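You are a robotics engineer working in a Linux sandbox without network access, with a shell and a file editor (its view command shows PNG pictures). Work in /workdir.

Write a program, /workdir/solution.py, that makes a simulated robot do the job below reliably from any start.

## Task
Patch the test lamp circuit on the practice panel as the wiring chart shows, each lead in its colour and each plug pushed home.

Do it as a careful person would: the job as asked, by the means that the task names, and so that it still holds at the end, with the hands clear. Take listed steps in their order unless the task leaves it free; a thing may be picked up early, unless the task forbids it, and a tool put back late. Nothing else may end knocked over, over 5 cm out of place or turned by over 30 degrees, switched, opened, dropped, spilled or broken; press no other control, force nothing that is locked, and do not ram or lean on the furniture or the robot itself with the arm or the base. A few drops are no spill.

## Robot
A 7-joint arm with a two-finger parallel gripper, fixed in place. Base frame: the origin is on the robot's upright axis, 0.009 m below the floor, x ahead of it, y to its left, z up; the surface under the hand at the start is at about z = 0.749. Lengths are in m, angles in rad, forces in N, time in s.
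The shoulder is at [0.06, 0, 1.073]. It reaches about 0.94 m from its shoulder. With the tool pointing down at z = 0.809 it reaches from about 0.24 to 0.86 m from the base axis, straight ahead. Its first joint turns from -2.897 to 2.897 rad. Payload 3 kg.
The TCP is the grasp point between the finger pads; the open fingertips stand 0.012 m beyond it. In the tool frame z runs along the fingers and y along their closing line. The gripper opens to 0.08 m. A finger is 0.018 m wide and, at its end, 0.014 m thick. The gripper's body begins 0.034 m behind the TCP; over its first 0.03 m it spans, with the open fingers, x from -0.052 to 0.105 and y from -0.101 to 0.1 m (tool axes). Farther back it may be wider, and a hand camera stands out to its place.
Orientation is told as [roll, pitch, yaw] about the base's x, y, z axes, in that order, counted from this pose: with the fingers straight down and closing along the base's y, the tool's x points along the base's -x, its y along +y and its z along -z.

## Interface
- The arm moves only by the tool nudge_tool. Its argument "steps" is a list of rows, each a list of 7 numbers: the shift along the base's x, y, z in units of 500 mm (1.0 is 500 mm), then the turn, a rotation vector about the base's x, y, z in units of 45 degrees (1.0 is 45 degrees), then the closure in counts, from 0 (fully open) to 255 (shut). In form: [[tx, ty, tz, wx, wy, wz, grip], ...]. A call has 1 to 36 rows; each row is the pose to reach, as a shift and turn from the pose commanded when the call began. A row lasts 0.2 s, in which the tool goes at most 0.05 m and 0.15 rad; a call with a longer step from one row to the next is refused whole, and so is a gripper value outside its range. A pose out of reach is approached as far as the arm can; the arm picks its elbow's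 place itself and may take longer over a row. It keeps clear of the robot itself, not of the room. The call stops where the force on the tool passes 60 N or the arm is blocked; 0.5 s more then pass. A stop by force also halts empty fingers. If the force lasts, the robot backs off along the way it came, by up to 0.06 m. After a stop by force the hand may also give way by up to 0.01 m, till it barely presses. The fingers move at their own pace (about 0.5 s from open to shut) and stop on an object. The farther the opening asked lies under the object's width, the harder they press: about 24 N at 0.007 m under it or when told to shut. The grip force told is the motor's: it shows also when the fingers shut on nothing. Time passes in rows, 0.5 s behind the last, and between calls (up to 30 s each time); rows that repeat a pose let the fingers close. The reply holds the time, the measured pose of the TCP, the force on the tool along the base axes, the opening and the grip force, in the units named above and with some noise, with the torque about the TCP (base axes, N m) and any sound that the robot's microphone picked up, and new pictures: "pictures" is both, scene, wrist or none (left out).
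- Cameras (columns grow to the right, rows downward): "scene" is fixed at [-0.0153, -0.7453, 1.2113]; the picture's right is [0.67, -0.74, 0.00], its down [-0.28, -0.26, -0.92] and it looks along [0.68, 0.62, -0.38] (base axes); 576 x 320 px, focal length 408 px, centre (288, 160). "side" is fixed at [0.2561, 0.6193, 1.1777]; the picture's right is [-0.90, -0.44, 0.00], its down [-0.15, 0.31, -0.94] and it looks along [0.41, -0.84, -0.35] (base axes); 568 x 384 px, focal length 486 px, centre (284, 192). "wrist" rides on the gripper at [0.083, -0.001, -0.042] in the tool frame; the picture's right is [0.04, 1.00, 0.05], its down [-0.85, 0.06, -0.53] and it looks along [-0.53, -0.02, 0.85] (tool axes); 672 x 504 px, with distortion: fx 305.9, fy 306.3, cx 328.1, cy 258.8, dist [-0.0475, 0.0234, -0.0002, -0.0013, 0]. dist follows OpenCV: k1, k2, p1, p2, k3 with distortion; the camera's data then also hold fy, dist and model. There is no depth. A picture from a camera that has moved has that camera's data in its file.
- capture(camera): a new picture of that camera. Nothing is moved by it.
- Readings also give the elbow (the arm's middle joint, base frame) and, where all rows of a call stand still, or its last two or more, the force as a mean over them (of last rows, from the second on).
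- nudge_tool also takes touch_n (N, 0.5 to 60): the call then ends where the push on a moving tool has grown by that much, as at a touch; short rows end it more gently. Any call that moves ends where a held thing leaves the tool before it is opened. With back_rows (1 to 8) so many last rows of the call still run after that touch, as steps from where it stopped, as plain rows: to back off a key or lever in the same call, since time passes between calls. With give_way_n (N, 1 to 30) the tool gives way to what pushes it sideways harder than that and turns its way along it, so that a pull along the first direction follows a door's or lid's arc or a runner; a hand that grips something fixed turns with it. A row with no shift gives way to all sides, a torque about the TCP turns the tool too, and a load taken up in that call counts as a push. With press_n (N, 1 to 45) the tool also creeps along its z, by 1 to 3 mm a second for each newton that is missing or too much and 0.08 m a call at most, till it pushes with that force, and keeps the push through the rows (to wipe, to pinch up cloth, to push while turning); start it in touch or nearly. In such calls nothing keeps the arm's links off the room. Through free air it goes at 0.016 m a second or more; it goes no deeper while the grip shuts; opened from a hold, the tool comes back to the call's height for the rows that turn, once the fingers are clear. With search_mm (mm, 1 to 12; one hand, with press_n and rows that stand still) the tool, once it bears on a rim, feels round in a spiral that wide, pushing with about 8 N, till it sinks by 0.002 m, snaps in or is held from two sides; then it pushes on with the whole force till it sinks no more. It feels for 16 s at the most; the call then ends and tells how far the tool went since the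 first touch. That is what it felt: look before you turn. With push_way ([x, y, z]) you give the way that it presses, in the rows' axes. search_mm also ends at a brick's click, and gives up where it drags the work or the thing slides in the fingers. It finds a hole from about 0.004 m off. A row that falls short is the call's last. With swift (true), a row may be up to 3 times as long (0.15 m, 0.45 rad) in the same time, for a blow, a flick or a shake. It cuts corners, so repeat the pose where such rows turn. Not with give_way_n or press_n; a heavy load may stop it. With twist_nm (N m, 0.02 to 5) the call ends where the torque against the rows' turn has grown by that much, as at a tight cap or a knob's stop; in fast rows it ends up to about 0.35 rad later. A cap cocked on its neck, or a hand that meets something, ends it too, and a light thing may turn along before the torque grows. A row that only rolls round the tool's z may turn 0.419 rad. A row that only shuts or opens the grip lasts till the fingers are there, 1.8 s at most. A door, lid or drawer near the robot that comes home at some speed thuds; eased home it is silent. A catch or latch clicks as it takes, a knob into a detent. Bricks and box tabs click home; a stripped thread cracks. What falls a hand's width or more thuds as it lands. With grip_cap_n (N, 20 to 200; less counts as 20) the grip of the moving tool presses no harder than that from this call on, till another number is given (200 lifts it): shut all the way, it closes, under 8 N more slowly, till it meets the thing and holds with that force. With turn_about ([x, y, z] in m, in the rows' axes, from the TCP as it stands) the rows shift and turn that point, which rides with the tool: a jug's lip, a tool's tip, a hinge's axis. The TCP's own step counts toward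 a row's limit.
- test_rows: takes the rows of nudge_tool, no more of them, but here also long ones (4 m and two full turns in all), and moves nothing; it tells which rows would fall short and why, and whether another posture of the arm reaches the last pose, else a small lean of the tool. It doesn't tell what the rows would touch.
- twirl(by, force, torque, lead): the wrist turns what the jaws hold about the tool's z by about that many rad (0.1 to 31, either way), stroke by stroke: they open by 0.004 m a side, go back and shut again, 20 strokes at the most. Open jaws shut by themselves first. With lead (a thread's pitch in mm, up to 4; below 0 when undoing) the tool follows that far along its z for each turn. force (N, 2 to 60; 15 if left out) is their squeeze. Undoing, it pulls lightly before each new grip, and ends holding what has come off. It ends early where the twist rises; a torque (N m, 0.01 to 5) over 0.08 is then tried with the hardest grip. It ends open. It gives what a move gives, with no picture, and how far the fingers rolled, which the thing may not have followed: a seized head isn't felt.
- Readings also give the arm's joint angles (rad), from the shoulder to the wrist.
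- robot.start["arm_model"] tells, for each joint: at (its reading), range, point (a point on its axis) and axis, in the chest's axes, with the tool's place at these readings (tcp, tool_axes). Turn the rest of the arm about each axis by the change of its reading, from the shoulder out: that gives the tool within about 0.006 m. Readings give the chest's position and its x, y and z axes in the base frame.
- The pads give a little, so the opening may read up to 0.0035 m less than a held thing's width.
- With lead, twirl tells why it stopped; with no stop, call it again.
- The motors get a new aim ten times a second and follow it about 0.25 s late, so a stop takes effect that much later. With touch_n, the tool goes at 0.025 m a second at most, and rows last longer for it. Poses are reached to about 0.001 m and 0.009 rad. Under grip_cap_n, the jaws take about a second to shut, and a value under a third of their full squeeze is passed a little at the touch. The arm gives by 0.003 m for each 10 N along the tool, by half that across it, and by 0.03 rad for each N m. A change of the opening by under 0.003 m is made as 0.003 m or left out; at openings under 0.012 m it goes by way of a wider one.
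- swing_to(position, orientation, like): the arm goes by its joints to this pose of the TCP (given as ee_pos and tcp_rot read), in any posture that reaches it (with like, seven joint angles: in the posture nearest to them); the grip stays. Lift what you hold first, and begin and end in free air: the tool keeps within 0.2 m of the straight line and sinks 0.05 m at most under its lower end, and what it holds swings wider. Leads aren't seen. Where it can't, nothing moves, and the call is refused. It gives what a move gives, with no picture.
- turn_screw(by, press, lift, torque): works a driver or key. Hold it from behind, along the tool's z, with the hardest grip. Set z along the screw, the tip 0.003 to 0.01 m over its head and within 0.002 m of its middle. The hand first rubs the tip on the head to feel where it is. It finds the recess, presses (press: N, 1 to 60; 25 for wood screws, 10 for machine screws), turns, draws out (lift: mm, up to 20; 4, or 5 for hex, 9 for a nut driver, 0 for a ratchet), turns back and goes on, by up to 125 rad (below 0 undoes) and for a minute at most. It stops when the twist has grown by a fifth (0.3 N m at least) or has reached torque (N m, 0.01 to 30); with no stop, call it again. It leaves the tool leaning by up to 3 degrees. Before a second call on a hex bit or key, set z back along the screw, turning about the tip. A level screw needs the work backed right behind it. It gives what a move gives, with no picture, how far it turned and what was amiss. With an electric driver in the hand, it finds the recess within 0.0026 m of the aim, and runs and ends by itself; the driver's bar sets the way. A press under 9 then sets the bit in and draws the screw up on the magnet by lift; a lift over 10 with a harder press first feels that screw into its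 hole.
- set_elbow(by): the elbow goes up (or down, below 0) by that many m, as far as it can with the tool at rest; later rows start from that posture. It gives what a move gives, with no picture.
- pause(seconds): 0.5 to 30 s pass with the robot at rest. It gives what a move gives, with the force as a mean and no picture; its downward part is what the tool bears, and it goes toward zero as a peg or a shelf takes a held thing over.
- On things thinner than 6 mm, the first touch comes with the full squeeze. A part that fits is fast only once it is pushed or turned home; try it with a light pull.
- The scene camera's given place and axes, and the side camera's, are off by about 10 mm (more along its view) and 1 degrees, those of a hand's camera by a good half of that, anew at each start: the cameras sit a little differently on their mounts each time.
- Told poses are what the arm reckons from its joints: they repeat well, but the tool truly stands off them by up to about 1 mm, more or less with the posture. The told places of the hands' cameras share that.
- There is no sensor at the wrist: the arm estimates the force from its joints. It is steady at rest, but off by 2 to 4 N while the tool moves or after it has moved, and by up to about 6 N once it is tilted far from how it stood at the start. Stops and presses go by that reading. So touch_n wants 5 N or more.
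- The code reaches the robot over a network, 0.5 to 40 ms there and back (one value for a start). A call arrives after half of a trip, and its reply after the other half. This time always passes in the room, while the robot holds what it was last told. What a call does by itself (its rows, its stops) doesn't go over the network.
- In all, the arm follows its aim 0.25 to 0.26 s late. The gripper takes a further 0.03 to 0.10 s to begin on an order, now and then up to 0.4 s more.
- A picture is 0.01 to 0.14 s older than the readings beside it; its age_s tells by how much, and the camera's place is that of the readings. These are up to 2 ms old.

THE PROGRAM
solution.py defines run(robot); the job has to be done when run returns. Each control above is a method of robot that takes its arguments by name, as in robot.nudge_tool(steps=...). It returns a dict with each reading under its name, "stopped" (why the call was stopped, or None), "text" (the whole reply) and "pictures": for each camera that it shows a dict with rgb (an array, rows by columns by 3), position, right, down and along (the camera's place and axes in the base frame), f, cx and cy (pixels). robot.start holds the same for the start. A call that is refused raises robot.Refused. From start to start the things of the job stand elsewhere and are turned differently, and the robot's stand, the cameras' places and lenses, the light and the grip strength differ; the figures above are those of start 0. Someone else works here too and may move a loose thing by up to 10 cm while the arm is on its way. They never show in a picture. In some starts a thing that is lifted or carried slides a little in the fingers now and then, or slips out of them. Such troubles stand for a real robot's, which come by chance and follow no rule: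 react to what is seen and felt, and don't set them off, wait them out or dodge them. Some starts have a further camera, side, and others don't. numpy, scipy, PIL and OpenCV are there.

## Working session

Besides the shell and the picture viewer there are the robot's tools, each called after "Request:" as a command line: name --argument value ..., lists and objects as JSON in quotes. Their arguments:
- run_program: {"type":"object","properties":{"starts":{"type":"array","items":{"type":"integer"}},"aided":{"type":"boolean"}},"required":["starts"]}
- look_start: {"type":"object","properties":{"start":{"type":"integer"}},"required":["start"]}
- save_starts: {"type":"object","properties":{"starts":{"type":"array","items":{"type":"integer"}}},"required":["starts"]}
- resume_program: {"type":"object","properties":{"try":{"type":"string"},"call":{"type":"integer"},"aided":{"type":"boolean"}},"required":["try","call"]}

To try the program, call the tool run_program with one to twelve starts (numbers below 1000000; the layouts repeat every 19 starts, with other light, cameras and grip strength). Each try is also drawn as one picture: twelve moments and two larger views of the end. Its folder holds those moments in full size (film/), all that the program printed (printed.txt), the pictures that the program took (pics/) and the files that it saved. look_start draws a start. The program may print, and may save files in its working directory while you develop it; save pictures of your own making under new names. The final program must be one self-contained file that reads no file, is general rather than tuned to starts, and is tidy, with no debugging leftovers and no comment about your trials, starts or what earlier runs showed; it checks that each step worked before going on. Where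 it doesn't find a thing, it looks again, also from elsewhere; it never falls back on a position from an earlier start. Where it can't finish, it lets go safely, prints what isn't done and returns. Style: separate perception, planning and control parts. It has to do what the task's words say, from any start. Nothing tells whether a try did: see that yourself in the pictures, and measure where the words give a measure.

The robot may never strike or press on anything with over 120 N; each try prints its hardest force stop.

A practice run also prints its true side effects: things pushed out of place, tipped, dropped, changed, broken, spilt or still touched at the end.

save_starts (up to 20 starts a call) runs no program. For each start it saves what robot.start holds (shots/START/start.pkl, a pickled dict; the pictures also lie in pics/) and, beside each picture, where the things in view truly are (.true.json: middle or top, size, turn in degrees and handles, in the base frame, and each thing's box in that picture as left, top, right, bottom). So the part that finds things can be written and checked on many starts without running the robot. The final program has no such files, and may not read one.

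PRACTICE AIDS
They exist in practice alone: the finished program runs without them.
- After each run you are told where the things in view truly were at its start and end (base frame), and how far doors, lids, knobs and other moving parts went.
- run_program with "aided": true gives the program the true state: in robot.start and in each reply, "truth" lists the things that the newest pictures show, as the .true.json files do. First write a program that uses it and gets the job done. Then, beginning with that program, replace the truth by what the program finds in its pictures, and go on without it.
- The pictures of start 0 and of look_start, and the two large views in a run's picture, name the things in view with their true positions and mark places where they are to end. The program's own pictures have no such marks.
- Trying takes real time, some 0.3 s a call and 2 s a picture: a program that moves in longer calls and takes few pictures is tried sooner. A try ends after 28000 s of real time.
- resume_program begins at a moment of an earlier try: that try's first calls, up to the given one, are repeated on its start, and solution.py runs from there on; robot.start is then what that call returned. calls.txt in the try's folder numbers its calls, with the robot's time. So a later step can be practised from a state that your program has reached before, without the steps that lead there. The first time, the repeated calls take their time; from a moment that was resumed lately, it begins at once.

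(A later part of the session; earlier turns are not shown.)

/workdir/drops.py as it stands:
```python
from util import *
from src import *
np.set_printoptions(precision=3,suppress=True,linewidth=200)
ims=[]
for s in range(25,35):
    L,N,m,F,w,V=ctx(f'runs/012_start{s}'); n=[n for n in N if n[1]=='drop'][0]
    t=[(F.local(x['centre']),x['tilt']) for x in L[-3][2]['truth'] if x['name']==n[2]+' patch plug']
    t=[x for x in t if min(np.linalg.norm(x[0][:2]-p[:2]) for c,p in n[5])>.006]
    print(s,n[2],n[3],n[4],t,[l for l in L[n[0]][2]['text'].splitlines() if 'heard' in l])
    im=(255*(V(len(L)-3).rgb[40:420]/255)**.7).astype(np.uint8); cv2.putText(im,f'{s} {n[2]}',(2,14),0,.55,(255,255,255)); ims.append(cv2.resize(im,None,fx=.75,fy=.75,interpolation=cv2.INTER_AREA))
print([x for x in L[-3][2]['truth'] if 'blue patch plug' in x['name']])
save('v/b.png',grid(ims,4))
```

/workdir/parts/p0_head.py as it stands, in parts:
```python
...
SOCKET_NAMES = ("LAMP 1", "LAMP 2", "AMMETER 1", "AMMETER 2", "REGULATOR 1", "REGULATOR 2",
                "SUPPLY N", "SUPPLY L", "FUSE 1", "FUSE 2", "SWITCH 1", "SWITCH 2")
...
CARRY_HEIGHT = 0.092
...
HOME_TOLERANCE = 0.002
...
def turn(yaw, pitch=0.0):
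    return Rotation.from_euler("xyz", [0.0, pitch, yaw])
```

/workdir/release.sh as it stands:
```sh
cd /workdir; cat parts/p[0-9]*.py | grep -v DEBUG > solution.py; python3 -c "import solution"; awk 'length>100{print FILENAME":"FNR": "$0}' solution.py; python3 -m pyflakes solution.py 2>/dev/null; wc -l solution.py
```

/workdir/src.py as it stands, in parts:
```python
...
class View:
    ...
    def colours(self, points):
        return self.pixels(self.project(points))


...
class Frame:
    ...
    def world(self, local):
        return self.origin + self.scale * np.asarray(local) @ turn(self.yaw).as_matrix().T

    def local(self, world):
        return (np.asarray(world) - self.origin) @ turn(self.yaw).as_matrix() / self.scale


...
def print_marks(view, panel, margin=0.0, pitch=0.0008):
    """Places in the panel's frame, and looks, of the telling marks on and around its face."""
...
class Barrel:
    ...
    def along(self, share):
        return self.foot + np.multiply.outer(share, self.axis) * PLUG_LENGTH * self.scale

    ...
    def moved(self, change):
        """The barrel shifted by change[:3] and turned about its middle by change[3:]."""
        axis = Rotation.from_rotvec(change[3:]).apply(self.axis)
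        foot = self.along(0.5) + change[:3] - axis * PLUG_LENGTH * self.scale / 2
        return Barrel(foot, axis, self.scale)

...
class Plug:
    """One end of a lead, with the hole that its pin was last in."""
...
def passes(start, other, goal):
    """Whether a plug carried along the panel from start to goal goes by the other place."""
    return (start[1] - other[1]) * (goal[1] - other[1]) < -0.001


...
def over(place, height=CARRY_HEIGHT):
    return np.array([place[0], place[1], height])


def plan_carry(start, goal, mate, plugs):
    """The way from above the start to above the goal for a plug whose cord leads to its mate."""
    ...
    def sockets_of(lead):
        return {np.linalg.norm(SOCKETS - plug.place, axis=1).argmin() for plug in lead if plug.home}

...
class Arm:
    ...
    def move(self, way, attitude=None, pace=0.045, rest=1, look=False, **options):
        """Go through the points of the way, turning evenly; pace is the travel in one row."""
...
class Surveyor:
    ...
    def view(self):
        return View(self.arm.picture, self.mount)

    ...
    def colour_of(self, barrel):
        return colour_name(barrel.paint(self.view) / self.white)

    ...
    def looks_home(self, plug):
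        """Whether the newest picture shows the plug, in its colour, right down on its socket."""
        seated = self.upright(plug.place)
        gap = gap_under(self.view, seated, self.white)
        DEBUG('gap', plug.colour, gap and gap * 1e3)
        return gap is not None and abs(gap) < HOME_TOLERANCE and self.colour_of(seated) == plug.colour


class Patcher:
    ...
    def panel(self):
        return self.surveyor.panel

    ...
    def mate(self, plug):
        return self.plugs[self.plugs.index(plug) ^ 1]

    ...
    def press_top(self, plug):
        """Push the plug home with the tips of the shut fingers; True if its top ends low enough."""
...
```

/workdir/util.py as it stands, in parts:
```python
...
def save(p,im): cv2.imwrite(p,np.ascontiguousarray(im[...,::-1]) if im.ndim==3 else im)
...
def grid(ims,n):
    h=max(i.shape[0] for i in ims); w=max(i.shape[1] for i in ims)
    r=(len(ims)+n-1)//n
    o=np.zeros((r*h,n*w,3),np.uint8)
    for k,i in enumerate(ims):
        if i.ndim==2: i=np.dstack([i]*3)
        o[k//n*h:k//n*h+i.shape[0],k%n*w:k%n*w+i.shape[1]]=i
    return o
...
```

```bash
cd /workdir; cp -r parts v/parts_013; cat > /tmp/ed.py <<'E'
import glob
def sub(a,b):
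    n=0
    for f in glob.glob('/workdir/parts/p*.py'):
        s=open(f).read()
        if a in s:
            n+=s.count(a); open(f,'w').write(s.replace(a,b))
    assert n==1,(n,a)
E
cp /tmp/ed.py ed.py; cat > /tmp/e1.py <<'E'
from ed import sub
sub('''        spine = self.along(np.r_[0 * steps, 0.06 + 0.92 * steps, 1 + 0 * steps, 0.98 - 0.92 * steps])
''','''        flank = 0.06 + 0.92 * steps
        spine = self.along(np.r_[np.zeros(len(steps)), flank, np.ones(len(steps)), flank[::-1]])
''')
sub('''        shade = np.nan_to_num(view.colours(middle + np.linspace(-0.003, 0.003, 9)[:, None] * sideways))
''','''        across = np.linspace(-0.003, 0.003, 9)[:, None] * sideways
        shade = np.nan_to_num(view.colours(middle + across))
''')
sub('''    guesses = [held.moved(np.array([0, 0, -0.002, 0, pivot, 0])) for pivot in np.linspace(-0.6, 0.6, 25)]
''','''    guesses = [held.moved(np.array([0, 0, -0.002, 0, pivot, 0]))
               for pivot in np.linspace(-0.6, 0.6, 25)]
''')
sub('''        crossings = sum([passes(mover.place, anchor.place, first), passes(anchor.place, first, second)])
''','''        crossings = sum([passes(mover.place, anchor.place, first),
                         passes(anchor.place, first, second)])
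''')
sub('''    return [(colour, *sockets) for colour, *sockets in links
            if not any(lead[0].colour == colour and sockets_of(lead) == set(sockets) for lead in leads)]
''','''    made = [(lead[0].colour, sockets_of(lead)) for lead in leads]
    return [(colour, *sockets) for colour, *sockets in links if (colour, set(sockets)) not in made]
''')
sub('''Push straight down, ever harder, till the tool bears firmly at the seat; then ease off.''','''Push straight down, ever harder, till the tool bears firmly at the seat; ease off.''')
sub('''                self.white, self.marks = np.median(whites, axis=0), print_marks(overview, self.panel)
''','''                self.white = np.median(whites, axis=0)
                self.marks = print_marks(overview, self.panel)
''')
sub('''        for viewpoint in (self.OVERVIEW, ((-0.04, 0.06, 0.25), 0.0, 0.2), ((0.0, -0.06, 0.25), 0.0, 0.4)):
''','''        for viewpoint in (self.OVERVIEW, ((-0.04, 0.06, 0.25), 0.0, 0.2),
                          ((0.0, -0.06, 0.25), 0.0, 0.4)):
''')
sub('''        for offset in ((0.04, 0.05, 0.12), (0.04, -0.05, 0.12), (0.06, 0.0, 0.15), (0.02, 0.0, 0.12)):
''','''        for offset in ((0.04, 0.05, 0.12), (0.04, -0.05, 0.12), (0.06, 0, 0.15), (0.02, 0, 0.12)):
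''')
sub('''        return list(holes), [tuple(Plug(colours[k] or colours[k + 1], hole) for hole in holes[k:k + 2])
                             for k in range(0, len(holes), 2) if any(colours[k:k + 2])]
''','''        leads = [tuple(Plug(colours[k] or colours[k + 1], hole) for hole in holes[k:k + 2])
                 for k in range(0, len(holes), 2) if any(colours[k:k + 2])]
        return list(holes), leads
''')
sub('''        return gap is not None and abs(gap) < HOME_TOLERANCE and self.colour_of(seated) == plug.colour
''','''        right_down = gap is not None and abs(gap) < HOME_TOLERANCE
        return right_down and self.colour_of(seated) == plug.colour
''')
sub('''        self.arm.move([self.panel.world(over(place, max(place[2], CARRY_HEIGHT)))], pace=0.03, look=True)
''','''        above = over(place, max(place[2], CARRY_HEIGHT))
        self.arm.move([self.panel.world(above)], pace=0.03, look=True)
''')
sub('''        arm = self.arm
        way = self.panel.world(plan_carry(self.panel.local(arm.aim), goal, self.mate(plug), self.plugs))
''','''        arm, here = self.arm, self.panel.local(self.arm.aim)
        way = self.panel.world(plan_carry(here, goal, self.mate(plug), self.plugs))
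''')
sub('''            plug.home = (self.arm.snaps > snaps and self.surveyor.looks_home(plug)) or self.press_top(plug)
''','''            snapped = self.arm.snaps > snaps
            plug.home = (snapped and self.surveyor.looks_home(plug)) or self.press_top(plug)
''')
sub('''            self.arm.move([self.panel.world((0.02, 0.0, 0.18))], turn(self.panel.yaw, 0.3), look=True)
''','''            clear = self.panel.world((0.02, 0.0, 0.18))
            self.arm.move([clear], turn(self.panel.yaw, 0.3), look=True)
''')
sub('''            print(f"Not done: the {colour} lead from {SOCKET_NAMES[first]} to {SOCKET_NAMES[second]}.")
        if not missing:
            print("All leads are patched and home." if self.links else "Not done: no lead is patched.")
''','''            print(f"Not done: {colour} lead from {SOCKET_NAMES[first]} to {SOCKET_NAMES[second]}.")
        if not self.links:
            print("Not done: no lead is patched.")
        elif not missing:
            print("All leads are patched and home.")
''')
E
PYTHONPATH=. python3 /tmp/e1.py; sh release.sh
```

```text
1022 solution.py
```

Request:
run_program --starts '[200,201,202,203,204,205,206,207,208,209,210,211]'

```text
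start 200: the program ran to its end; ended at 458 s after 251 calls; force stops 0; side effects: none; picture: runs/014_start200/film.png
truly, at the start (base frame, m): red patch lead middle [0.644, 0.213, 0.772]; red patch plug middle [0.554, 0.198, 0.787], turned -90.0 degrees; red patch plug middle [0.553, 0.236, 0.787], turned -90.0 degrees; red patch lead middle [0.664, -0.279, 0.772]; red patch plug middle [0.572, -0.271, 0.787], turned -85.0 degrees; red patch plug middle [0.574, -0.309, 0.787], turned -86.0 degrees; yellow patch lead middle [0.646, 0.152, 0.772]; yellow patch plug middle [0.557, 0.122, 0.787], turned -86.0 degrees; yellow patch plug middle [0.555, 0.16, 0.787], turned -86.0 degrees; yellow patch lead middle [0.67, -0.431, 0.772]; yellow patch plug middle [0.578, -0.423, 0.787], turned -86.0 degrees; yellow patch plug middle [0.58, -0.46, 0.787], turned -86.0 degrees; blue patch lead middle [0.666, -0.354, 0.772]; blue patch plug middle [0.575, -0.347, 0.787], turned -86.0 degrees; blue patch plug middle [0.577, -0.385, 0.787], turned -86.0 degrees; black patch lead middle [0.641, 0.296, 0.772]
truly, at the end (base frame, m): red patch lead middle [0.771, -0.015, 0.8]; red patch plug middle [0.693, -0.047, 0.809], turned -130.0 degrees; red patch plug middle [0.691, 0.012, 0.809], turned -97.0 degrees; red patch lead middle [0.784, -0.132, 0.799]; red patch plug middle [0.695, -0.092, 0.809], turned -86.0 degrees; red patch plug middle [0.697, -0.151, 0.809], turned -61.0 degrees; yellow patch lead middle [0.688, -0.13, 0.814]; yellow patch plug middle [0.605, -0.154, 0.809], turned -111.0 degrees; yellow patch plug middle [0.602, -0.096, 0.809], turned -83.0 degrees; yellow patch lead middle [0.705, -0.227, 0.798]; yellow patch plug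 middle [0.699, -0.196, 0.809], turned -49.0 degrees; yellow patch plug middle [0.607, -0.2, 0.809], turned -86.0 degrees; blue patch lead middle [0.684, -0.013, 0.809]; blue patch plug middle [0.599, 0.008, 0.809], turned -62.0 degrees; blue patch plug middle [0.601, -0.05, 0.809], turned -61.0 degrees; black patch lead middle [0.69, 0.089, 0.798]
All leads are patched and home.

start 201: the program ran to its end; ended at 503 s after 277 calls; force stops 0; side effects: none; picture: runs/014_start201/film.png
truly, at the start (base frame, m): red patch lead middle [0.615, 0.368, 0.775]; red patch plug middle [0.529, 0.329, 0.791], turned -81.0 degrees; red patch plug middle [0.524, 0.369, 0.791], turned -81.0 degrees; red patch lead middle [0.686, -0.163, 0.775]; red patch plug middle [0.593, -0.162, 0.791], turned -80.0 degrees; red patch plug middle [0.599, -0.202, 0.791], turned -81.0 degrees; yellow patch lead middle [0.628, 0.275, 0.775]; yellow patch plug middle [0.539, 0.25, 0.791], turned -84.0 degrees; yellow patch plug middle [0.534, 0.29, 0.791], turned -84.0 degrees; yellow patch lead middle [0.706, -0.322, 0.775]; yellow patch plug middle [0.614, -0.321, 0.791], turned -81.0 degrees; yellow patch plug middle [0.62, -0.361, 0.791], turned -81.0 degrees; blue patch lead middle [0.698, -0.258, 0.775]; blue patch plug middle [0.604, -0.242, 0.791], turned -84.0 degrees; blue patch plug middle [0.609, -0.281, 0.791], turned -85.0 degrees; black patch lead middle [0.607, 0.432, 0.775]
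truly, at the end (base frame, m): red patch lead middle [0.769, 0.134, 0.832]; red patch plug middle [0.699, 0.085, 0.814], turned -122.0 degrees; red patch plug middle [0.691, 0.147, 0.814], turned -81.0 degrees; red patch lead middle [0.799, 0.022, 0.815]; red patch plug middle [0.705, 0.038, 0.814], turned -77.0 degrees; red patch plug middle [0.713, -0.024, 0.814], turned -55.0 degrees; yellow patch lead middle [0.698, -0.003, 0.819]; yellow patch plug middle [0.616, -0.036, 0.814], turned -107.0 degrees; yellow patch plug middle [0.608, 0.025, 0.814], turned -90.0 degrees; yellow patch lead middle [0.726, -0.095, 0.807]; yellow patch plug middle [0.719, -0.071, 0.814], turned -12.0 degrees; yellow patch plug middle [0.622, -0.084, 0.814], turned -77.0 degrees; blue patch lead middle [0.673, 0.134, 0.821]; blue patch plug middle [0.593, 0.134, 0.814], turned -15.0 degrees; blue patch plug middle [0.602, 0.073, 0.814], turned -56.0 degrees; black patch lead middle [0.685, 0.219, 0.808]
All leads are patched and home.

start 202: the program ran to its end; ended at 468 s after 254 calls; force stops 0; side effects: none; picture: runs/014_start202/film.png
truly, at the start (base frame, m): red patch lead middle [0.584, 0.393, 0.767]; red patch plug middle [0.497, 0.365, 0.782], turned -82.0 degrees; red patch plug middle [0.49, 0.404, 0.782], turned -82.0 degrees; red patch lead middle [0.675, -0.116, 0.767]; red patch plug middle [0.582, -0.113, 0.782], turned -80.0 degrees; red patch plug middle [0.589, -0.152, 0.782], turned -80.0 degrees; yellow patch lead middle [0.595, 0.33, 0.767]; yellow patch plug middle [0.511, 0.288, 0.782], turned -78.0 degrees; yellow patch plug middle [0.503, 0.326, 0.782], turned -78.0 degrees; yellow patch lead middle [0.703, -0.271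, 0.767]; yellow patch plug middle [0.609, -0.267, 0.782], turned -80.0 degrees; yellow patch plug middle [0.616, -0.306, 0.782], turned -80.0 degrees; blue patch lead middle [0.687, -0.186, 0.767]; blue patch plug middle [0.596, -0.19, 0.782], turned -78.0 degrees; blue patch plug middle [0.603, -0.229, 0.782], turned -78.0 degrees; black patch lead middle [0.569, 0.478, 0.767]
truly, at the end (base frame, m): red patch lead middle [0.747, 0.181, 0.796]; red patch plug middle [0.674, 0.134, 0.805], turned -118.0 degrees; red patch plug middle [0.663, 0.194, 0.805], turned -85.0 degrees; red patch lead middle [0.776, 0.057, 0.797]; red patch plug middle [0.682, 0.088, 0.805], turned -81.0 degrees; red patch plug middle [0.693, 0.028, 0.805], turned -54.0 degrees; yellow patch lead middle [0.677, 0.052, 0.806]; yellow patch plug middle [0.598, 0.011, 0.805], turned -104.0 degrees; yellow patch plug middle [0.588, 0.071, 0.805], turned -78.0 degrees; yellow patch lead middle [0.707, -0.05, 0.793]; yellow patch plug middle [0.701, -0.018, 0.805], turned -41.0 degrees; yellow patch plug middle [0.607, -0.035, 0.805], turned -80.0 degrees; blue patch lead middle [0.656, 0.167, 0.805]; blue patch plug middle [0.568, 0.177, 0.805], turned -53.0 degrees; blue patch plug middle [0.579, 0.117, 0.805], turned -53.0 degrees; black patch lead middle [0.648, 0.271, 0.793]
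All leads are patched and home.

start 203: the program ran to its end; ended at 506 s after 287 calls; force stops 0; side effects: none; picture: runs/014_start203/film.png
truly, at the start (base frame, m): red patch lead middle [0.636, 0.224, 0.772]; red patch plug middle [0.547, 0.193, 0.787], turned -86.0 degrees; red patch plug middle [0.545, 0.231, 0.787], turned -85.0 degrees; red patch lead middle [0.661, -0.286, 0.772]; red patch plug middle [0.569, -0.278, 0.787], turned -85.0 degrees; red patch plug middle [0.571, -0.316, 0.787], turned -86.0 degrees; yellow patch lead middle [0.64, 0.147, 0.772]; yellow patch plug middle [0.551, 0.117, 0.787], turned -85.0 degrees; yellow patch plug middle [0.549, 0.155, 0.787], turned -85.0 degrees; yellow patch lead middle [0.669, -0.444, 0.772]; yellow patch plug middle [0.577, -0.43, 0.787], turned -87.0 degrees; yellow patch plug middle [0.579, -0.468, 0.787], turned -87.0 degrees; blue patch lead middle [0.665, -0.375, 0.772]; blue patch plug middle [0.573, -0.354, 0.787], turned -89.0 degrees; blue patch plug middle [0.575, -0.392, 0.787], turned -90.0 degrees; black patch lead middle [0.634, 0.292, 0.772]
truly, at the end (base frame, m): red patch lead middle [0.761, -0.01, 0.828]; red patch plug middle [0.689, -0.051, 0.809], turned -132.0 degrees; red patch plug middle [0.687, 0.008, 0.809], turned -85.0 degrees; red patch lead middle [0.784, -0.121, 0.808]; red patch plug middle [0.691, -0.096, 0.809], turned -84.0 degrees; red patch plug middle [0.694, -0.155, 0.809], turned -58.0 degrees; yellow patch lead middle [0.685, -0.129, 0.815]; yellow patch plug middle [0.601, -0.159, 0.809], turned -116.0 degrees; yellow patch plug middle [0.598, -0.101, 0.809], turned -86.0 degrees; yellow patch lead middle [0.705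, -0.229, 0.802]; yellow patch plug middle [0.696, -0.201, 0.809], turned -39.0 degrees; yellow patch plug middle [0.603, -0.205, 0.809], turned -83.0 degrees; blue patch lead middle [0.673, -0.005, 0.816]; blue patch plug middle [0.593, 0.004, 0.809], turned -25.0 degrees; blue patch plug middle [0.596, -0.055, 0.809], turned -60.0 degrees; black patch lead middle [0.69, 0.082, 0.802]
All leads are patched and home.

start 204: the program ran to its end; ended at 446 s after 248 calls; force stops 0; side effects: none; picture: runs/014_start204/film.png
truly, at the start (base frame, m): red patch lead middle [0.691, 0.135, 0.767]; red patch plug middle [0.597, 0.131, 0.782], turned -102.0 degrees; red patch plug middle [0.606, 0.168, 0.782], turned -102.0 degrees; red patch lead middle [0.569, -0.358, 0.767]; red patch plug middle [0.483, -0.325, 0.782], turned -102.0 degrees; red patch plug middle [0.474, -0.361, 0.782], turned -102.0 degrees; yellow patch lead middle [0.673, 0.063, 0.767]; yellow patch plug middle [0.579, 0.058, 0.782], turned -103.0 degrees; yellow patch plug middle [0.588, 0.094, 0.782], turned -102.0 degrees; yellow patch lead middle [0.532, -0.504, 0.767]; yellow patch plug middle [0.446, -0.471, 0.782], turned -102.0 degrees; yellow patch plug middle [0.437, -0.508, 0.782], turned -103.0 degrees; blue patch lead middle [0.546, -0.446, 0.767]; blue patch plug middle [0.465, -0.398, 0.782], turned -105.0 degrees; blue patch plug middle [0.455, -0.435, 0.782], turned -106.0 degrees; black patch lead middle [0.707, 0.195, 0.767]
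truly, at the end (base frame, m): red patch lead middle [0.747, -0.13, 0.817]; red patch plug middle [0.662, -0.143, 0.804], turned -148.0 degrees; red patch plug middle [0.677, -0.086, 0.804], turned -104.0 degrees; red patch lead middle [0.734, -0.234, 0.805]; red patch plug middle [0.651, -0.187, 0.804], turned -99.0 degrees; red patch plug middle [0.637, -0.244, 0.804], turned -78.0 degrees; yellow patch lead middle [0.635, -0.218, 0.813]; yellow patch plug middle [0.547, -0.221, 0.804], turned -137.0 degrees; yellow patch plug middle [0.561, -0.165, 0.804], turned -102.0 degrees; yellow patch lead middle [0.628, -0.316, 0.798]; yellow patch plug middle [0.626, -0.288, 0.804], turned -44.0 degrees; yellow patch plug middle [0.536, -0.266, 0.804], turned -100.0 degrees; blue patch lead middle [0.659, -0.092, 0.814]; blue patch plug middle [0.586, -0.063, 0.804], turned -35.0 degrees; blue patch plug middle [0.572, -0.12, 0.804], turned -77.0 degrees; black patch lead middle [0.703, -0.018, 0.799]
All leads are patched and home.

start 205: the program ran to its end; ended at 479 s after 256 calls; force stops 0; side effects: none; picture: runs/014_start205/film.png
truly, at the start (base frame, m): red patch lead middle [0.588, 0.267, 0.773]; red patch plug middle [0.499, 0.245, 0.789], turned -86.0 degrees; red patch plug middle [0.495, 0.285, 0.789], turned -86.0 degrees; red patch lead middle [0.64, -0.248, 0.773]; red patch plug middle [0.548, -0.245, 0.789], turned -82.0 degrees; red patch plug middle [0.552, -0.284, 0.789], turned -83.0 degrees; yellow patch lead middle [0.594, 0.202, 0.773]; yellow patch plug middle [0.507, 0.166, 0.789], turned -82.0 degrees; yellow patch plug middle [0.503, 0.206, 0.789], turned -82.0 degrees; yellow patch lead middle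 [0.657, -0.413, 0.773]; yellow patch plug middle [0.564, -0.402, 0.789], turned -84.0 degrees; yellow patch plug middle [0.568, -0.442, 0.789], turned -84.0 degrees; blue patch lead middle [0.647, -0.325, 0.773]; blue patch plug middle [0.556, -0.323, 0.789], turned -83.0 degrees; blue patch plug middle [0.56, -0.363, 0.789], turned -82.0 degrees; black patch lead middle [0.579, 0.36, 0.773]
truly, at the end (base frame, m): red patch lead middle [0.663, 0.076, 0.816]; red patch plug middle [0.66, -0.002, 0.812], turned -124.0 degrees; red patch plug middle [0.654, 0.059, 0.812], turned -93.0 degrees; red patch lead middle [0.758, -0.071, 0.812]; red patch plug middle [0.665, -0.049, 0.812], turned -79.0 degrees; red patch plug middle [0.671, -0.11, 0.812], turned -52.0 degrees; yellow patch lead middle [0.657, -0.085, 0.813]; yellow patch plug middle [0.574, -0.12, 0.812], turned -109.0 degrees; yellow patch plug middle [0.568, -0.059, 0.812], turned -103.0 degrees; yellow patch lead middle [0.683, -0.185, 0.804]; yellow patch plug middle [0.676, -0.158, 0.812], turned -30.0 degrees; yellow patch plug middle [0.579, -0.168, 0.812], turned -82.0 degrees; blue patch lead middle [0.645, 0.034, 0.813]; blue patch plug middle [0.557, 0.05, 0.812], turned -58.0 degrees; blue patch plug middle [0.563, -0.012, 0.812], turned -57.0 degrees; black patch lead middle [0.641, 0.129, 0.812]
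With a black plug: the arm was stopped: stopped in row 4: the held thing left the tool; the commanded pose is now the measured one.
With a black plug: the plug was not found in its hole.
With a black plug: the plug was not found in its hole.
Going on without it: gave up on a black lead.
Not done: black lead from LAMP 1 to SUPPLY N.

start 206: the program ran to its end; ended at 455 s after 251 calls; force stops 0; side effects: none; picture: runs/014_start206/film.png
truly, at the start (base frame, m): red patch lead middle [0.649, 0.127, 0.764]; red patch plug middle [0.555, 0.114, 0.78], turned -97.0 degrees; red patch plug middle [0.561, 0.153, 0.78], turned -97.0 degrees; red patch lead middle [0.567, -0.416, 0.764]; red patch plug middle [0.48, -0.376, 0.78], turned -100.0 degrees; red patch plug middle [0.474, -0.416, 0.78], turned -101.0 degrees; yellow patch lead middle [0.634, 0.034, 0.764]; yellow patch plug middle [0.543, 0.035, 0.78], turned -101.0 degrees; yellow patch plug middle [0.549, 0.074, 0.78], turned -100.0 degrees; yellow patch lead middle [0.543, -0.575, 0.764]; yellow patch plug middle [0.456, -0.534, 0.78], turned -100.0 degrees; yellow patch plug middle [0.45, -0.574, 0.78], turned -101.0 degrees; blue patch lead middle [0.554, -0.495, 0.764]; blue patch plug middle [0.469, -0.455, 0.78], turned -100.0 degrees; blue patch plug middle [0.462, -0.495, 0.78], turned -101.0 degrees; black patch lead middle [0.66, 0.199, 0.764]
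truly, at the end (base frame, m): red patch lead middle [0.723, -0.136, 0.827]; red patch plug middle [0.65, -0.167, 0.803], turned -144.0 degrees; red patch plug middle [0.66, -0.106, 0.803], turned -97.0 degrees; red patch lead middle [0.726, -0.265, 0.802]; red patch plug middle [0.643, -0.215, 0.803], turned -100.0 degrees; red patch plug middle [0.634, -0.276, 0.803], turned -63.0 degrees; yellow patch lead middle [0.626, -0.25, 0.808]; yellow patch plug middle [0.537, -0.261, 0.803], turned -127.0 degrees; yellow patch plug middle [0.546, -0.2, 0.803], turned -104.0 degrees; yellow patch lead middle [0.627, -0.351, 0.794]; yellow patch plug middle [0.627, -0.324, 0.803], turned -47.0 degrees; yellow patch plug middle [0.53, -0.309, 0.803], turned -98.0 degrees; blue patch lead middle [0.643, -0.129, 0.804]; blue patch plug middle [0.563, -0.091, 0.803], turned -63.0 degrees; blue patch plug middle [0.554, -0.153, 0.803], turned -70.0 degrees; black patch lead middle [0.675, -0.034, 0.795]
All leads are patched and home.

start 207: the program ran to its end; ended at 449 s after 251 calls; force stops 0; side effects: none; picture: runs/014_start207/film.png
truly, at the start (base frame, m): red patch lead middle [0.685, 0.069, 0.757]; red patch plug middle [0.595, 0.08, 0.772], turned -104.0 degrees; red patch plug middle [0.603, 0.117, 0.772], turned -105.0 degrees; red patch lead middle [0.586, -0.398, 0.758]; red patch plug middle [0.499, -0.37, 0.772], turned -99.0 degrees; red patch plug middle [0.491, -0.407, 0.772], turned -100.0 degrees; yellow patch lead middle [0.67, 0.0, 0.758]; yellow patch plug middle [0.58, 0.008, 0.772], turned -104.0 degrees; yellow patch plug middle [0.588, 0.044, 0.772], turned -104.0 degrees; yellow patch lead middle [0.554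, -0.545, 0.758]; yellow patch plug middle [0.468, -0.516, 0.772], turned -99.0 degrees; yellow patch plug middle [0.46, -0.552, 0.772], turned -101.0 degrees; blue patch lead middle [0.57, -0.473, 0.758]; blue patch plug middle [0.483, -0.443, 0.772], turned -100.0 degrees; blue patch plug middle [0.476, -0.48, 0.772], turned -100.0 degrees; black patch lead middle [0.705, 0.159, 0.758]
truly, at the end (base frame, m): red patch lead middle [0.743, -0.159, 0.818]; red patch plug middle [0.668, -0.186, 0.794], turned -142.0 degrees; red patch plug middle [0.68, -0.13, 0.794], turned -111.0 degrees; red patch lead middle [0.742, -0.275, 0.793]; red patch plug middle [0.659, -0.23, 0.794], turned -98.0 degrees; red patch plug middle [0.647, -0.286, 0.794], turned -73.0 degrees; yellow patch lead middle [0.646, -0.263, 0.798]; yellow patch plug middle [0.558, -0.267, 0.794], turned -128.0 degrees; yellow patch plug middle [0.57, -0.211, 0.794], turned -108.0 degrees; yellow patch lead middle [0.642, -0.359, 0.786]; yellow patch plug middle [0.638, -0.33, 0.794], turned -52.0 degrees; yellow patch plug middle [0.549, -0.311, 0.794], turned -98.0 degrees; blue patch lead middle [0.668, -0.142, 0.799]; blue patch plug middle [0.591, -0.111, 0.794], turned -52.0 degrees; blue patch plug middle [0.579, -0.167, 0.794], turned -75.0 degrees; black patch lead middle [0.705, -0.062, 0.787]
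All leads are patched and home.

start 208: the program ran to its end; ended at 462 s after 256 calls; force stops 0; side effects: none; picture: runs/014_start208/film.png
truly, at the start (base frame, m): red patch lead middle [0.702, 0.101, 0.769]; red patch plug middle [0.611, 0.11, 0.785], turned -105.0 degrees; red patch plug middle [0.619, 0.148, 0.785], turned -104.0 degrees; red patch lead middle [0.592, -0.396, 0.769]; red patch plug middle [0.507, -0.358, 0.785], turned -102.0 degrees; red patch plug middle [0.499, -0.396, 0.785], turned -103.0 degrees; yellow patch lead middle [0.685, 0.027, 0.769]; yellow patch plug middle [0.594, 0.035, 0.785], turned -105.0 degrees; yellow patch plug middle [0.603, 0.072, 0.785], turned -104.0 degrees; yellow patch lead middle [0.56, -0.54, 0.769]; yellow patch plug middle [0.474, -0.509, 0.785], turned -100.0 degrees; yellow patch plug middle [0.466, -0.547, 0.785], turned -101.0 degrees; blue patch lead middle [0.577, -0.465, 0.769]; blue patch plug middle [0.491, -0.433, 0.785], turned -101.0 degrees; blue patch plug middle [0.482, -0.471, 0.785], turned -101.0 degrees; black patch lead middle [0.721, 0.185, 0.769]
truly, at the end (base frame, m): red patch lead middle [0.766, -0.138, 0.799]; red patch plug middle [0.684, -0.168, 0.807], turned -132.0 degrees; red patch plug middle [0.697, -0.109, 0.807], turned -105.0 degrees; red patch lead middle [0.749, -0.278, 0.797]; red patch plug middle [0.674, -0.213, 0.807], turned -103.0 degrees; red patch plug middle [0.661, -0.271, 0.807], turned -79.0 degrees; yellow patch lead middle [0.658, -0.244, 0.808]; yellow patch plug middle [0.569, -0.251, 0.807], turned -120.0 degrees; yellow patch plug middle [0.582, -0.192, 0.807], turned -106.0 degrees; yellow patch lead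 middle [0.643, -0.352, 0.795]; yellow patch plug middle [0.651, -0.317, 0.807], turned -71.0 degrees; yellow patch plug middle [0.559, -0.296, 0.807], turned -100.0 degrees; blue patch lead middle [0.682, -0.129, 0.807]; blue patch plug middle [0.605, -0.088, 0.807], turned -74.0 degrees; blue patch plug middle [0.592, -0.147, 0.807], turned -87.0 degrees; black patch lead middle [0.713, -0.028, 0.794]
All leads are patched and home.

start 209: the program ran to its end; ended at 441 s after 246 calls; force stops 0; side effects: none; picture: runs/014_start209/film.png
truly, at the start (base frame, m): red patch lead middle [0.685, 0.122, 0.776]; red patch plug middle [0.594, 0.124, 0.791], turned -100.0 degrees; red patch plug middle [0.6, 0.163, 0.791], turned -101.0 degrees; red patch lead middle [0.606, -0.397, 0.776]; red patch plug middle [0.52, -0.357, 0.791], turned -100.0 degrees; red patch plug middle [0.514, -0.396, 0.791], turned -101.0 degrees; yellow patch lead middle [0.674, 0.045, 0.776]; yellow patch plug middle [0.582, 0.046, 0.791], turned -101.0 degrees; yellow patch plug middle [0.588, 0.085, 0.791], turned -101.0 degrees; yellow patch lead middle [0.585, -0.539, 0.776]; yellow patch plug middle [0.496, -0.513, 0.791], turned -97.0 degrees; yellow patch plug middle [0.491, -0.551, 0.791], turned -97.0 degrees; blue patch lead middle [0.595, -0.468, 0.776]; blue patch plug middle [0.508, -0.435, 0.791], turned -99.0 degrees; blue patch plug middle [0.502, -0.474, 0.791], turned -99.0 degrees; black patch lead middle [0.7, 0.214, 0.776]
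truly, at the end (base frame, m): red patch lead middle [0.771, -0.128, 0.808]; red patch plug middle [0.688, -0.153, 0.814], turned -136.0 degrees; red patch plug middle [0.697, -0.093, 0.814], turned -104.0 degrees; red patch lead middle [0.76, -0.259, 0.806]; red patch plug middle [0.68, -0.199, 0.814], turned -100.0 degrees; red patch plug middle [0.671, -0.259, 0.814], turned -73.0 degrees; yellow patch lead middle [0.664, -0.233, 0.815]; yellow patch plug middle [0.576, -0.245, 0.814], turned -123.0 degrees; yellow patch plug middle [0.585, -0.185, 0.814], turned -101.0 degrees; yellow patch lead middle [0.661, -0.336, 0.803]; yellow patch plug middle [0.664, -0.306, 0.814], turned -60.0 degrees; yellow patch plug middle [0.569, -0.291, 0.814], turned -97.0 degrees; blue patch lead middle [0.682, -0.116, 0.813]; blue patch plug middle [0.602, -0.078, 0.814], turned -72.0 degrees; blue patch plug middle [0.593, -0.138, 0.814], turned -77.0 degrees; black patch lead middle [0.709, -0.016, 0.802]
All leads are patched and home.

start 210: the program ran to its end; ended at 448 s after 239 calls; force stops 0; side effects: none; picture: runs/014_start210/film.png
truly, at the start (base frame, m): red patch lead middle [0.601, 0.383, 0.757]; red patch plug middle [0.52, 0.336, 0.772], turned -75.0 degrees; red patch plug middle [0.51, 0.373, 0.772], turned -74.0 degrees; red patch lead middle [0.726, -0.122, 0.757]; red patch plug middle [0.632, -0.119, 0.772], turned -77.0 degrees; red patch plug middle [0.641, -0.156, 0.772], turned -78.0 degrees; yellow patch lead middle [0.618, 0.312, 0.757]; yellow patch plug middle [0.538, 0.263, 0.772], turned -74.0 degrees; yellow patch plug middle [0.529, 0.299, 0.772], turned -74.0 degrees; yellow patch lead middle [0.759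, -0.255, 0.757]; yellow patch plug middle [0.668, -0.266, 0.772], turned -74.0 degrees; yellow patch plug middle [0.677, -0.302, 0.772], turned -75.0 degrees; blue patch lead middle [0.744, -0.196, 0.757]; blue patch plug middle [0.65, -0.192, 0.772], turned -78.0 degrees; blue patch plug middle [0.659, -0.229, 0.772], turned -78.0 degrees; black patch lead middle [0.587, 0.442, 0.757]
truly, at the end (base frame, m): red patch lead middle [0.772, 0.183, 0.799]; red patch plug middle [0.705, 0.125, 0.793], turned -112.0 degrees; red patch plug middle [0.691, 0.182, 0.793], turned -74.0 degrees; red patch lead middle [0.813, 0.067, 0.789]; red patch plug middle [0.716, 0.081, 0.793], turned -78.0 degrees; red patch plug middle [0.73, 0.024, 0.793], turned -51.0 degrees; yellow patch lead middle [0.716, 0.048, 0.796]; yellow patch plug middle [0.64, 0.002, 0.793], turned -102.0 degrees; yellow patch plug middle [0.626, 0.059, 0.793], turned -73.0 degrees; yellow patch lead middle [0.754, -0.043, 0.784]; yellow patch plug middle [0.741, -0.02, 0.793], turned -29.0 degrees; yellow patch plug middle [0.651, -0.042, 0.793], turned -73.0 degrees; blue patch lead middle [0.689, 0.158, 0.794]; blue patch plug middle [0.601, 0.16, 0.793], turned -47.0 degrees; blue patch plug middle [0.615, 0.103, 0.793], turned -50.0 degrees; black patch lead middle [0.683, 0.253, 0.785]
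All leads are patched and home.

start 211: the program ran to its end; ended at 457 s after 255 calls; force stops 1, the hardest at 60 N; side effects: none; picture: runs/014_start211/film.png
truly, at the start (base frame, m): red patch lead middle [0.666, 0.244, 0.766]; red patch plug middle [0.575, 0.217, 0.782], turned -88.0 degrees; red patch plug middle [0.575, 0.256, 0.782], turned -88.0 degrees; red patch lead middle [0.669, -0.294, 0.766]; red patch plug middle [0.578, -0.267, 0.782], turned -91.0 degrees; red patch plug middle [0.578, -0.306, 0.782], turned -92.0 degrees; yellow patch lead middle [0.666, 0.152, 0.766]; yellow patch plug middle [0.575, 0.139, 0.782], turned -92.0 degrees; yellow patch plug middle [0.575, 0.178, 0.782], turned -91.0 degrees; yellow patch lead middle [0.67, -0.442, 0.766]; yellow patch plug middle [0.579, -0.423, 0.782], turned -90.0 degrees; yellow patch plug middle [0.579, -0.462, 0.782], turned -90.0 degrees; blue patch lead middle [0.669, -0.356, 0.766]; blue patch plug middle [0.578, -0.345, 0.782], turned -88.0 degrees; blue patch plug middle [0.579, -0.384, 0.782], turned -88.0 degrees; black patch lead middle [0.666, 0.322, 0.766]
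truly, at the end (base frame, m): red patch lead middle [0.787, 0.0, 0.811]; red patch plug middle [0.71, -0.04, 0.804], turned -131.0 degrees; red patch plug middle [0.71, 0.021, 0.804], turned -89.0 degrees; red patch lead middle [0.8, -0.127, 0.8]; red patch plug middle [0.711, -0.087, 0.804], turned -91.0 degrees; red patch plug middle [0.711, -0.147, 0.804], turned -59.0 degrees; yellow patch lead middle [0.7, -0.126, 0.809]; yellow patch plug middle [0.615, -0.148, 0.804], turned -116.0 degrees; yellow patch plug middle [0.615, -0.087, 0.804], turned -95.0 degrees; yellow patch lead middle [0.716, -0.22, 0.794]; yellow patch plug middle [0.711, -0.194, 0.804], turned -45.0 degrees; yellow patch plug middle [0.616, -0.195, 0.804], turned -88.0 degrees; blue patch lead middle [0.698, -0.005, 0.804]; blue patch plug middle [0.614, 0.02, 0.804], turned -61.0 degrees; blue patch plug middle [0.615, -0.04, 0.804], turned -60.0 degrees; black patch lead middle [0.71, 0.099, 0.793]
All leads are patched and home.
```

View /workdir/runs/014_start205/film.png

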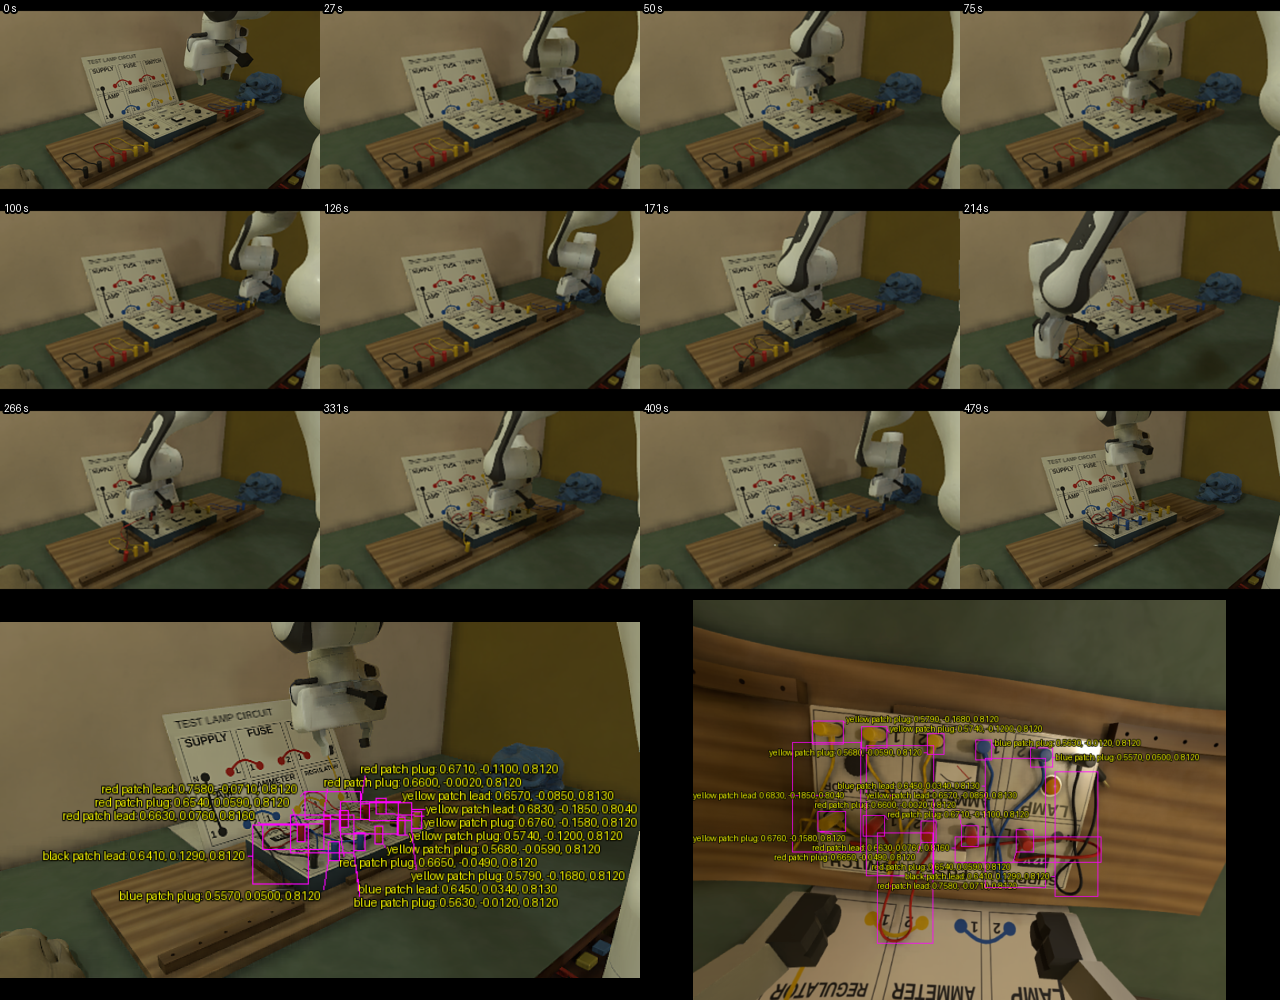

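```bash
cd /workdir; cp solution.py v/solution_014.py; ls runs/014_start205/pics | tail -60 | tr '\n' ' '; tail -40 runs/014_start205/calls.txt | tr '\n' ';'; python3 drops.py
```

```text
185_wrist.json 185_wrist.png 196_wrist.json 196_wrist.png 198_wrist.json 198_wrist.png 199_wrist.json 199_wrist.png 206_wrist.json 206_wrist.png 217_wrist.json 217_wrist.png 219_wrist.json 219_wrist.png 220_wrist.json 220_wrist.png 226_wrist.json 226_wrist.png 235_wrist.json 235_wrist.png 237_wrist.json 237_wrist.png 238_wrist.json 238_wrist.png 243_wrist.json 243_wrist.png 249_wrist.json 249_wrist.png 251_wrist.json 251_wrist.png 252_wrist.json 252_wrist.png 254_wrist.json 254_wrist.png 255_wrist.json 255_wrist.png 262_wrist.json 262_wrist.png 273_wrist.json 273_wrist.png 275_wrist.json 275_wrist.png 276_wrist.json 276_wrist.png 281_wrist.json 281_wrist.png 292_wrist.json 292_wrist.png 293_wrist.json 293_wrist.png 294_wrist.json 294_wrist.png 295_wrist.json 295_wrist.png 296_wrist.json 296_wrist.png 298_wrist.json 298_wrist.png 299_wrist.json 299_wrist.png 217 409.0 s nudge_tool;218 410.4 s nudge_tool;219 412.1 s nudge_tool;220 413.5 s nudge_tool;221 418.0 s nudge_tool;222 419.8 s nudge_tool;223 421.2 s nudge_tool;224 422.5 s nudge_tool;225 424.2 s nudge_tool;226 425.8 s nudge_tool;227 427.5 s nudge_tool;228 429.5 s nudge_tool;229 430.8 s nudge_tool;230 431.8 s nudge_tool;231 433.5 s nudge_tool;232 435.5 s nudge_tool;233 436.9 s nudge_tool;234 439.6 s nudge_tool;235 442.2 s nudge_tool;236 443.5 s nudge_tool;237 445.3 s nudge_tool;238 446.6 s nudge_tool;239 451.3 s nudge_tool;240 453.1 s nudge_tool;241 454.5 s nudge_tool;242 455.8 s nudge_tool;243 457.6 s nudge_tool;244 459.1 s nudge_tool;245 460.9 s nudge_tool;246 462.8 s nudge_tool;247 464.2 s nudge_tool;248 465.1 s nudge_tool;249 466.9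 s nudge_tool;250 468.7 s nudge_tool;251 470.6 s nudge_tool;252 472.4 s nudge_tool;253 474.2 s nudge_tool;254 475.6 s nudge_tool;255 477.0 s nudge_tool;256 478.7 s nudge_tool;25 yellow [ 0.041 -0.147  0.092] [-0.049 -0.134  0.   ] [(array([-0.051, -0.194, -0.034]), 87)] []
26 black [-0.086  0.41   0.081] [-0.086  0.37  -0.023] [] []
27 red [0.013 0.119 0.127] [-0.087  0.288 -0.023] [(array([-0.089,  0.282, -0.014]), 6), (array([-0.012,  0.122,  0.011]), 67), (array([ 0.055, -0.03 ,  0.007]), 90)] []
28 red [0.013 0.146 0.176] [0.049 0.086 0.   ] [(array([-0.04 ,  0.122,  0.009]), 100)] []
29 yellow [-0.088 -0.368  0.087] [-0.049 -0.134  0.   ] [(array([-0.107, -0.362, -0.022]), 125)] []
30 black [0.047 0.138 0.092] [-0.049  0.134  0.   ] [] []
31 red [-0.065 -0.177  0.092] [-0.088 -0.248 -0.023] [(array([-0.085, -0.161, -0.032]), 90)] ['heard: thud']
32 yellow [-0.079 -0.353  0.092] [-0.049 -0.134  0.   ] [(array([-0.041, -0.332, -0.033]), 90)] []
33 yellow [-0.046 -0.295  0.092] [-0.05  -0.134  0.   ] [(array([-0.064, -0.189, -0.033]), 90)] []
34 blue [-0.095 -0.07   0.161] [-0.089 -0.208 -0.023] [(array([-0.09 , -0.14 , -0.031]), 72)] []
[{'name': 'blue patch plug', 'centre': [0.546, -0.243, 0.79], 'size': [0.013, 0.013, 0.048], 'yaw': -60.0, 'tilt': 8, 'foot_top_z': [0.765, 0.815]}, {'name': 'blue patch plug', 'centre': [0.54, -0.179, 0.773], 'size': [0.013, 0.013, 0.048], 'yaw': -126.0, 'tilt': 72, 'foot_top_z': [0.758, 0.788]}]
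```

```bash
cd /workdir; ls runs/014_start205/pics/*.png | sed 's/.*\///' | tr '\n' ' '; python3 - <<'E'
from util import *
import glob
fs=sorted(glob.glob('runs/014_start205/pics/*wrist.png'))
fs=[f for f in fs if 135<=int(f.split('/')[-1][:3])<=165]
ims=[]
for f in fs:
    im=cv2.imread(f)[...,::-1]; im=(255*(im/255)**.6).astype(np.uint8); im=cv2.resize(im,None,fx=.7,fy=.7,interpolation=cv2.INTER_AREA); cv2.putText(im,f[-13:-10],(2,14),0,.5,(255,255,255)); ims.append(im)
save('v/a.png',grid(ims[-12:],4))
E
```

```text
000_scene.png 000_side.png 000_wrist.png 001_wrist.png 002_wrist.png 003_wrist.png 005_wrist.png 006_wrist.png 007_wrist.png 009_wrist.png 010_wrist.png 013_wrist.png 014_wrist.png 021_wrist.png 031_wrist.png 034_wrist.png 035_wrist.png 044_wrist.png 056_wrist.png 059_wrist.png 060_wrist.png 069_wrist.png 079_wrist.png 082_wrist.png 083_wrist.png 089_wrist.png 100_wrist.png 103_wrist.png 104_wrist.png 111_wrist.png 120_wrist.png 123_wrist.png 124_wrist.png 133_wrist.png 134_wrist.png 137_wrist.png 138_wrist.png 139_wrist.png 140_wrist.png 143_wrist.png 144_wrist.png 146_wrist.png 147_wrist.png 149_wrist.png 150_wrist.png 152_wrist.png 153_wrist.png 155_wrist.png 158_wrist.png 159_wrist.png 167_wrist.png 176_wrist.png 178_wrist.png 179_wrist.png 185_wrist.png 196_wrist.png 198_wrist.png 199_wrist.png 206_wrist.png 217_wrist.png 219_wrist.png 220_wrist.png 226_wrist.png 235_wrist.png 237_wrist.png 238_wrist.png 243_wrist.png 249_wrist.png 251_wrist.png 252_wrist.png 254_wrist.png 255_wrist.png 262_wrist.png 273_wrist.png 275_wrist.png 276_wrist.png 281_wrist.png 292_wrist.png 293_wrist.png 294_wrist.png 295_wrist.png 296_wrist.png 298_wrist.png 299_wrist.png 
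```

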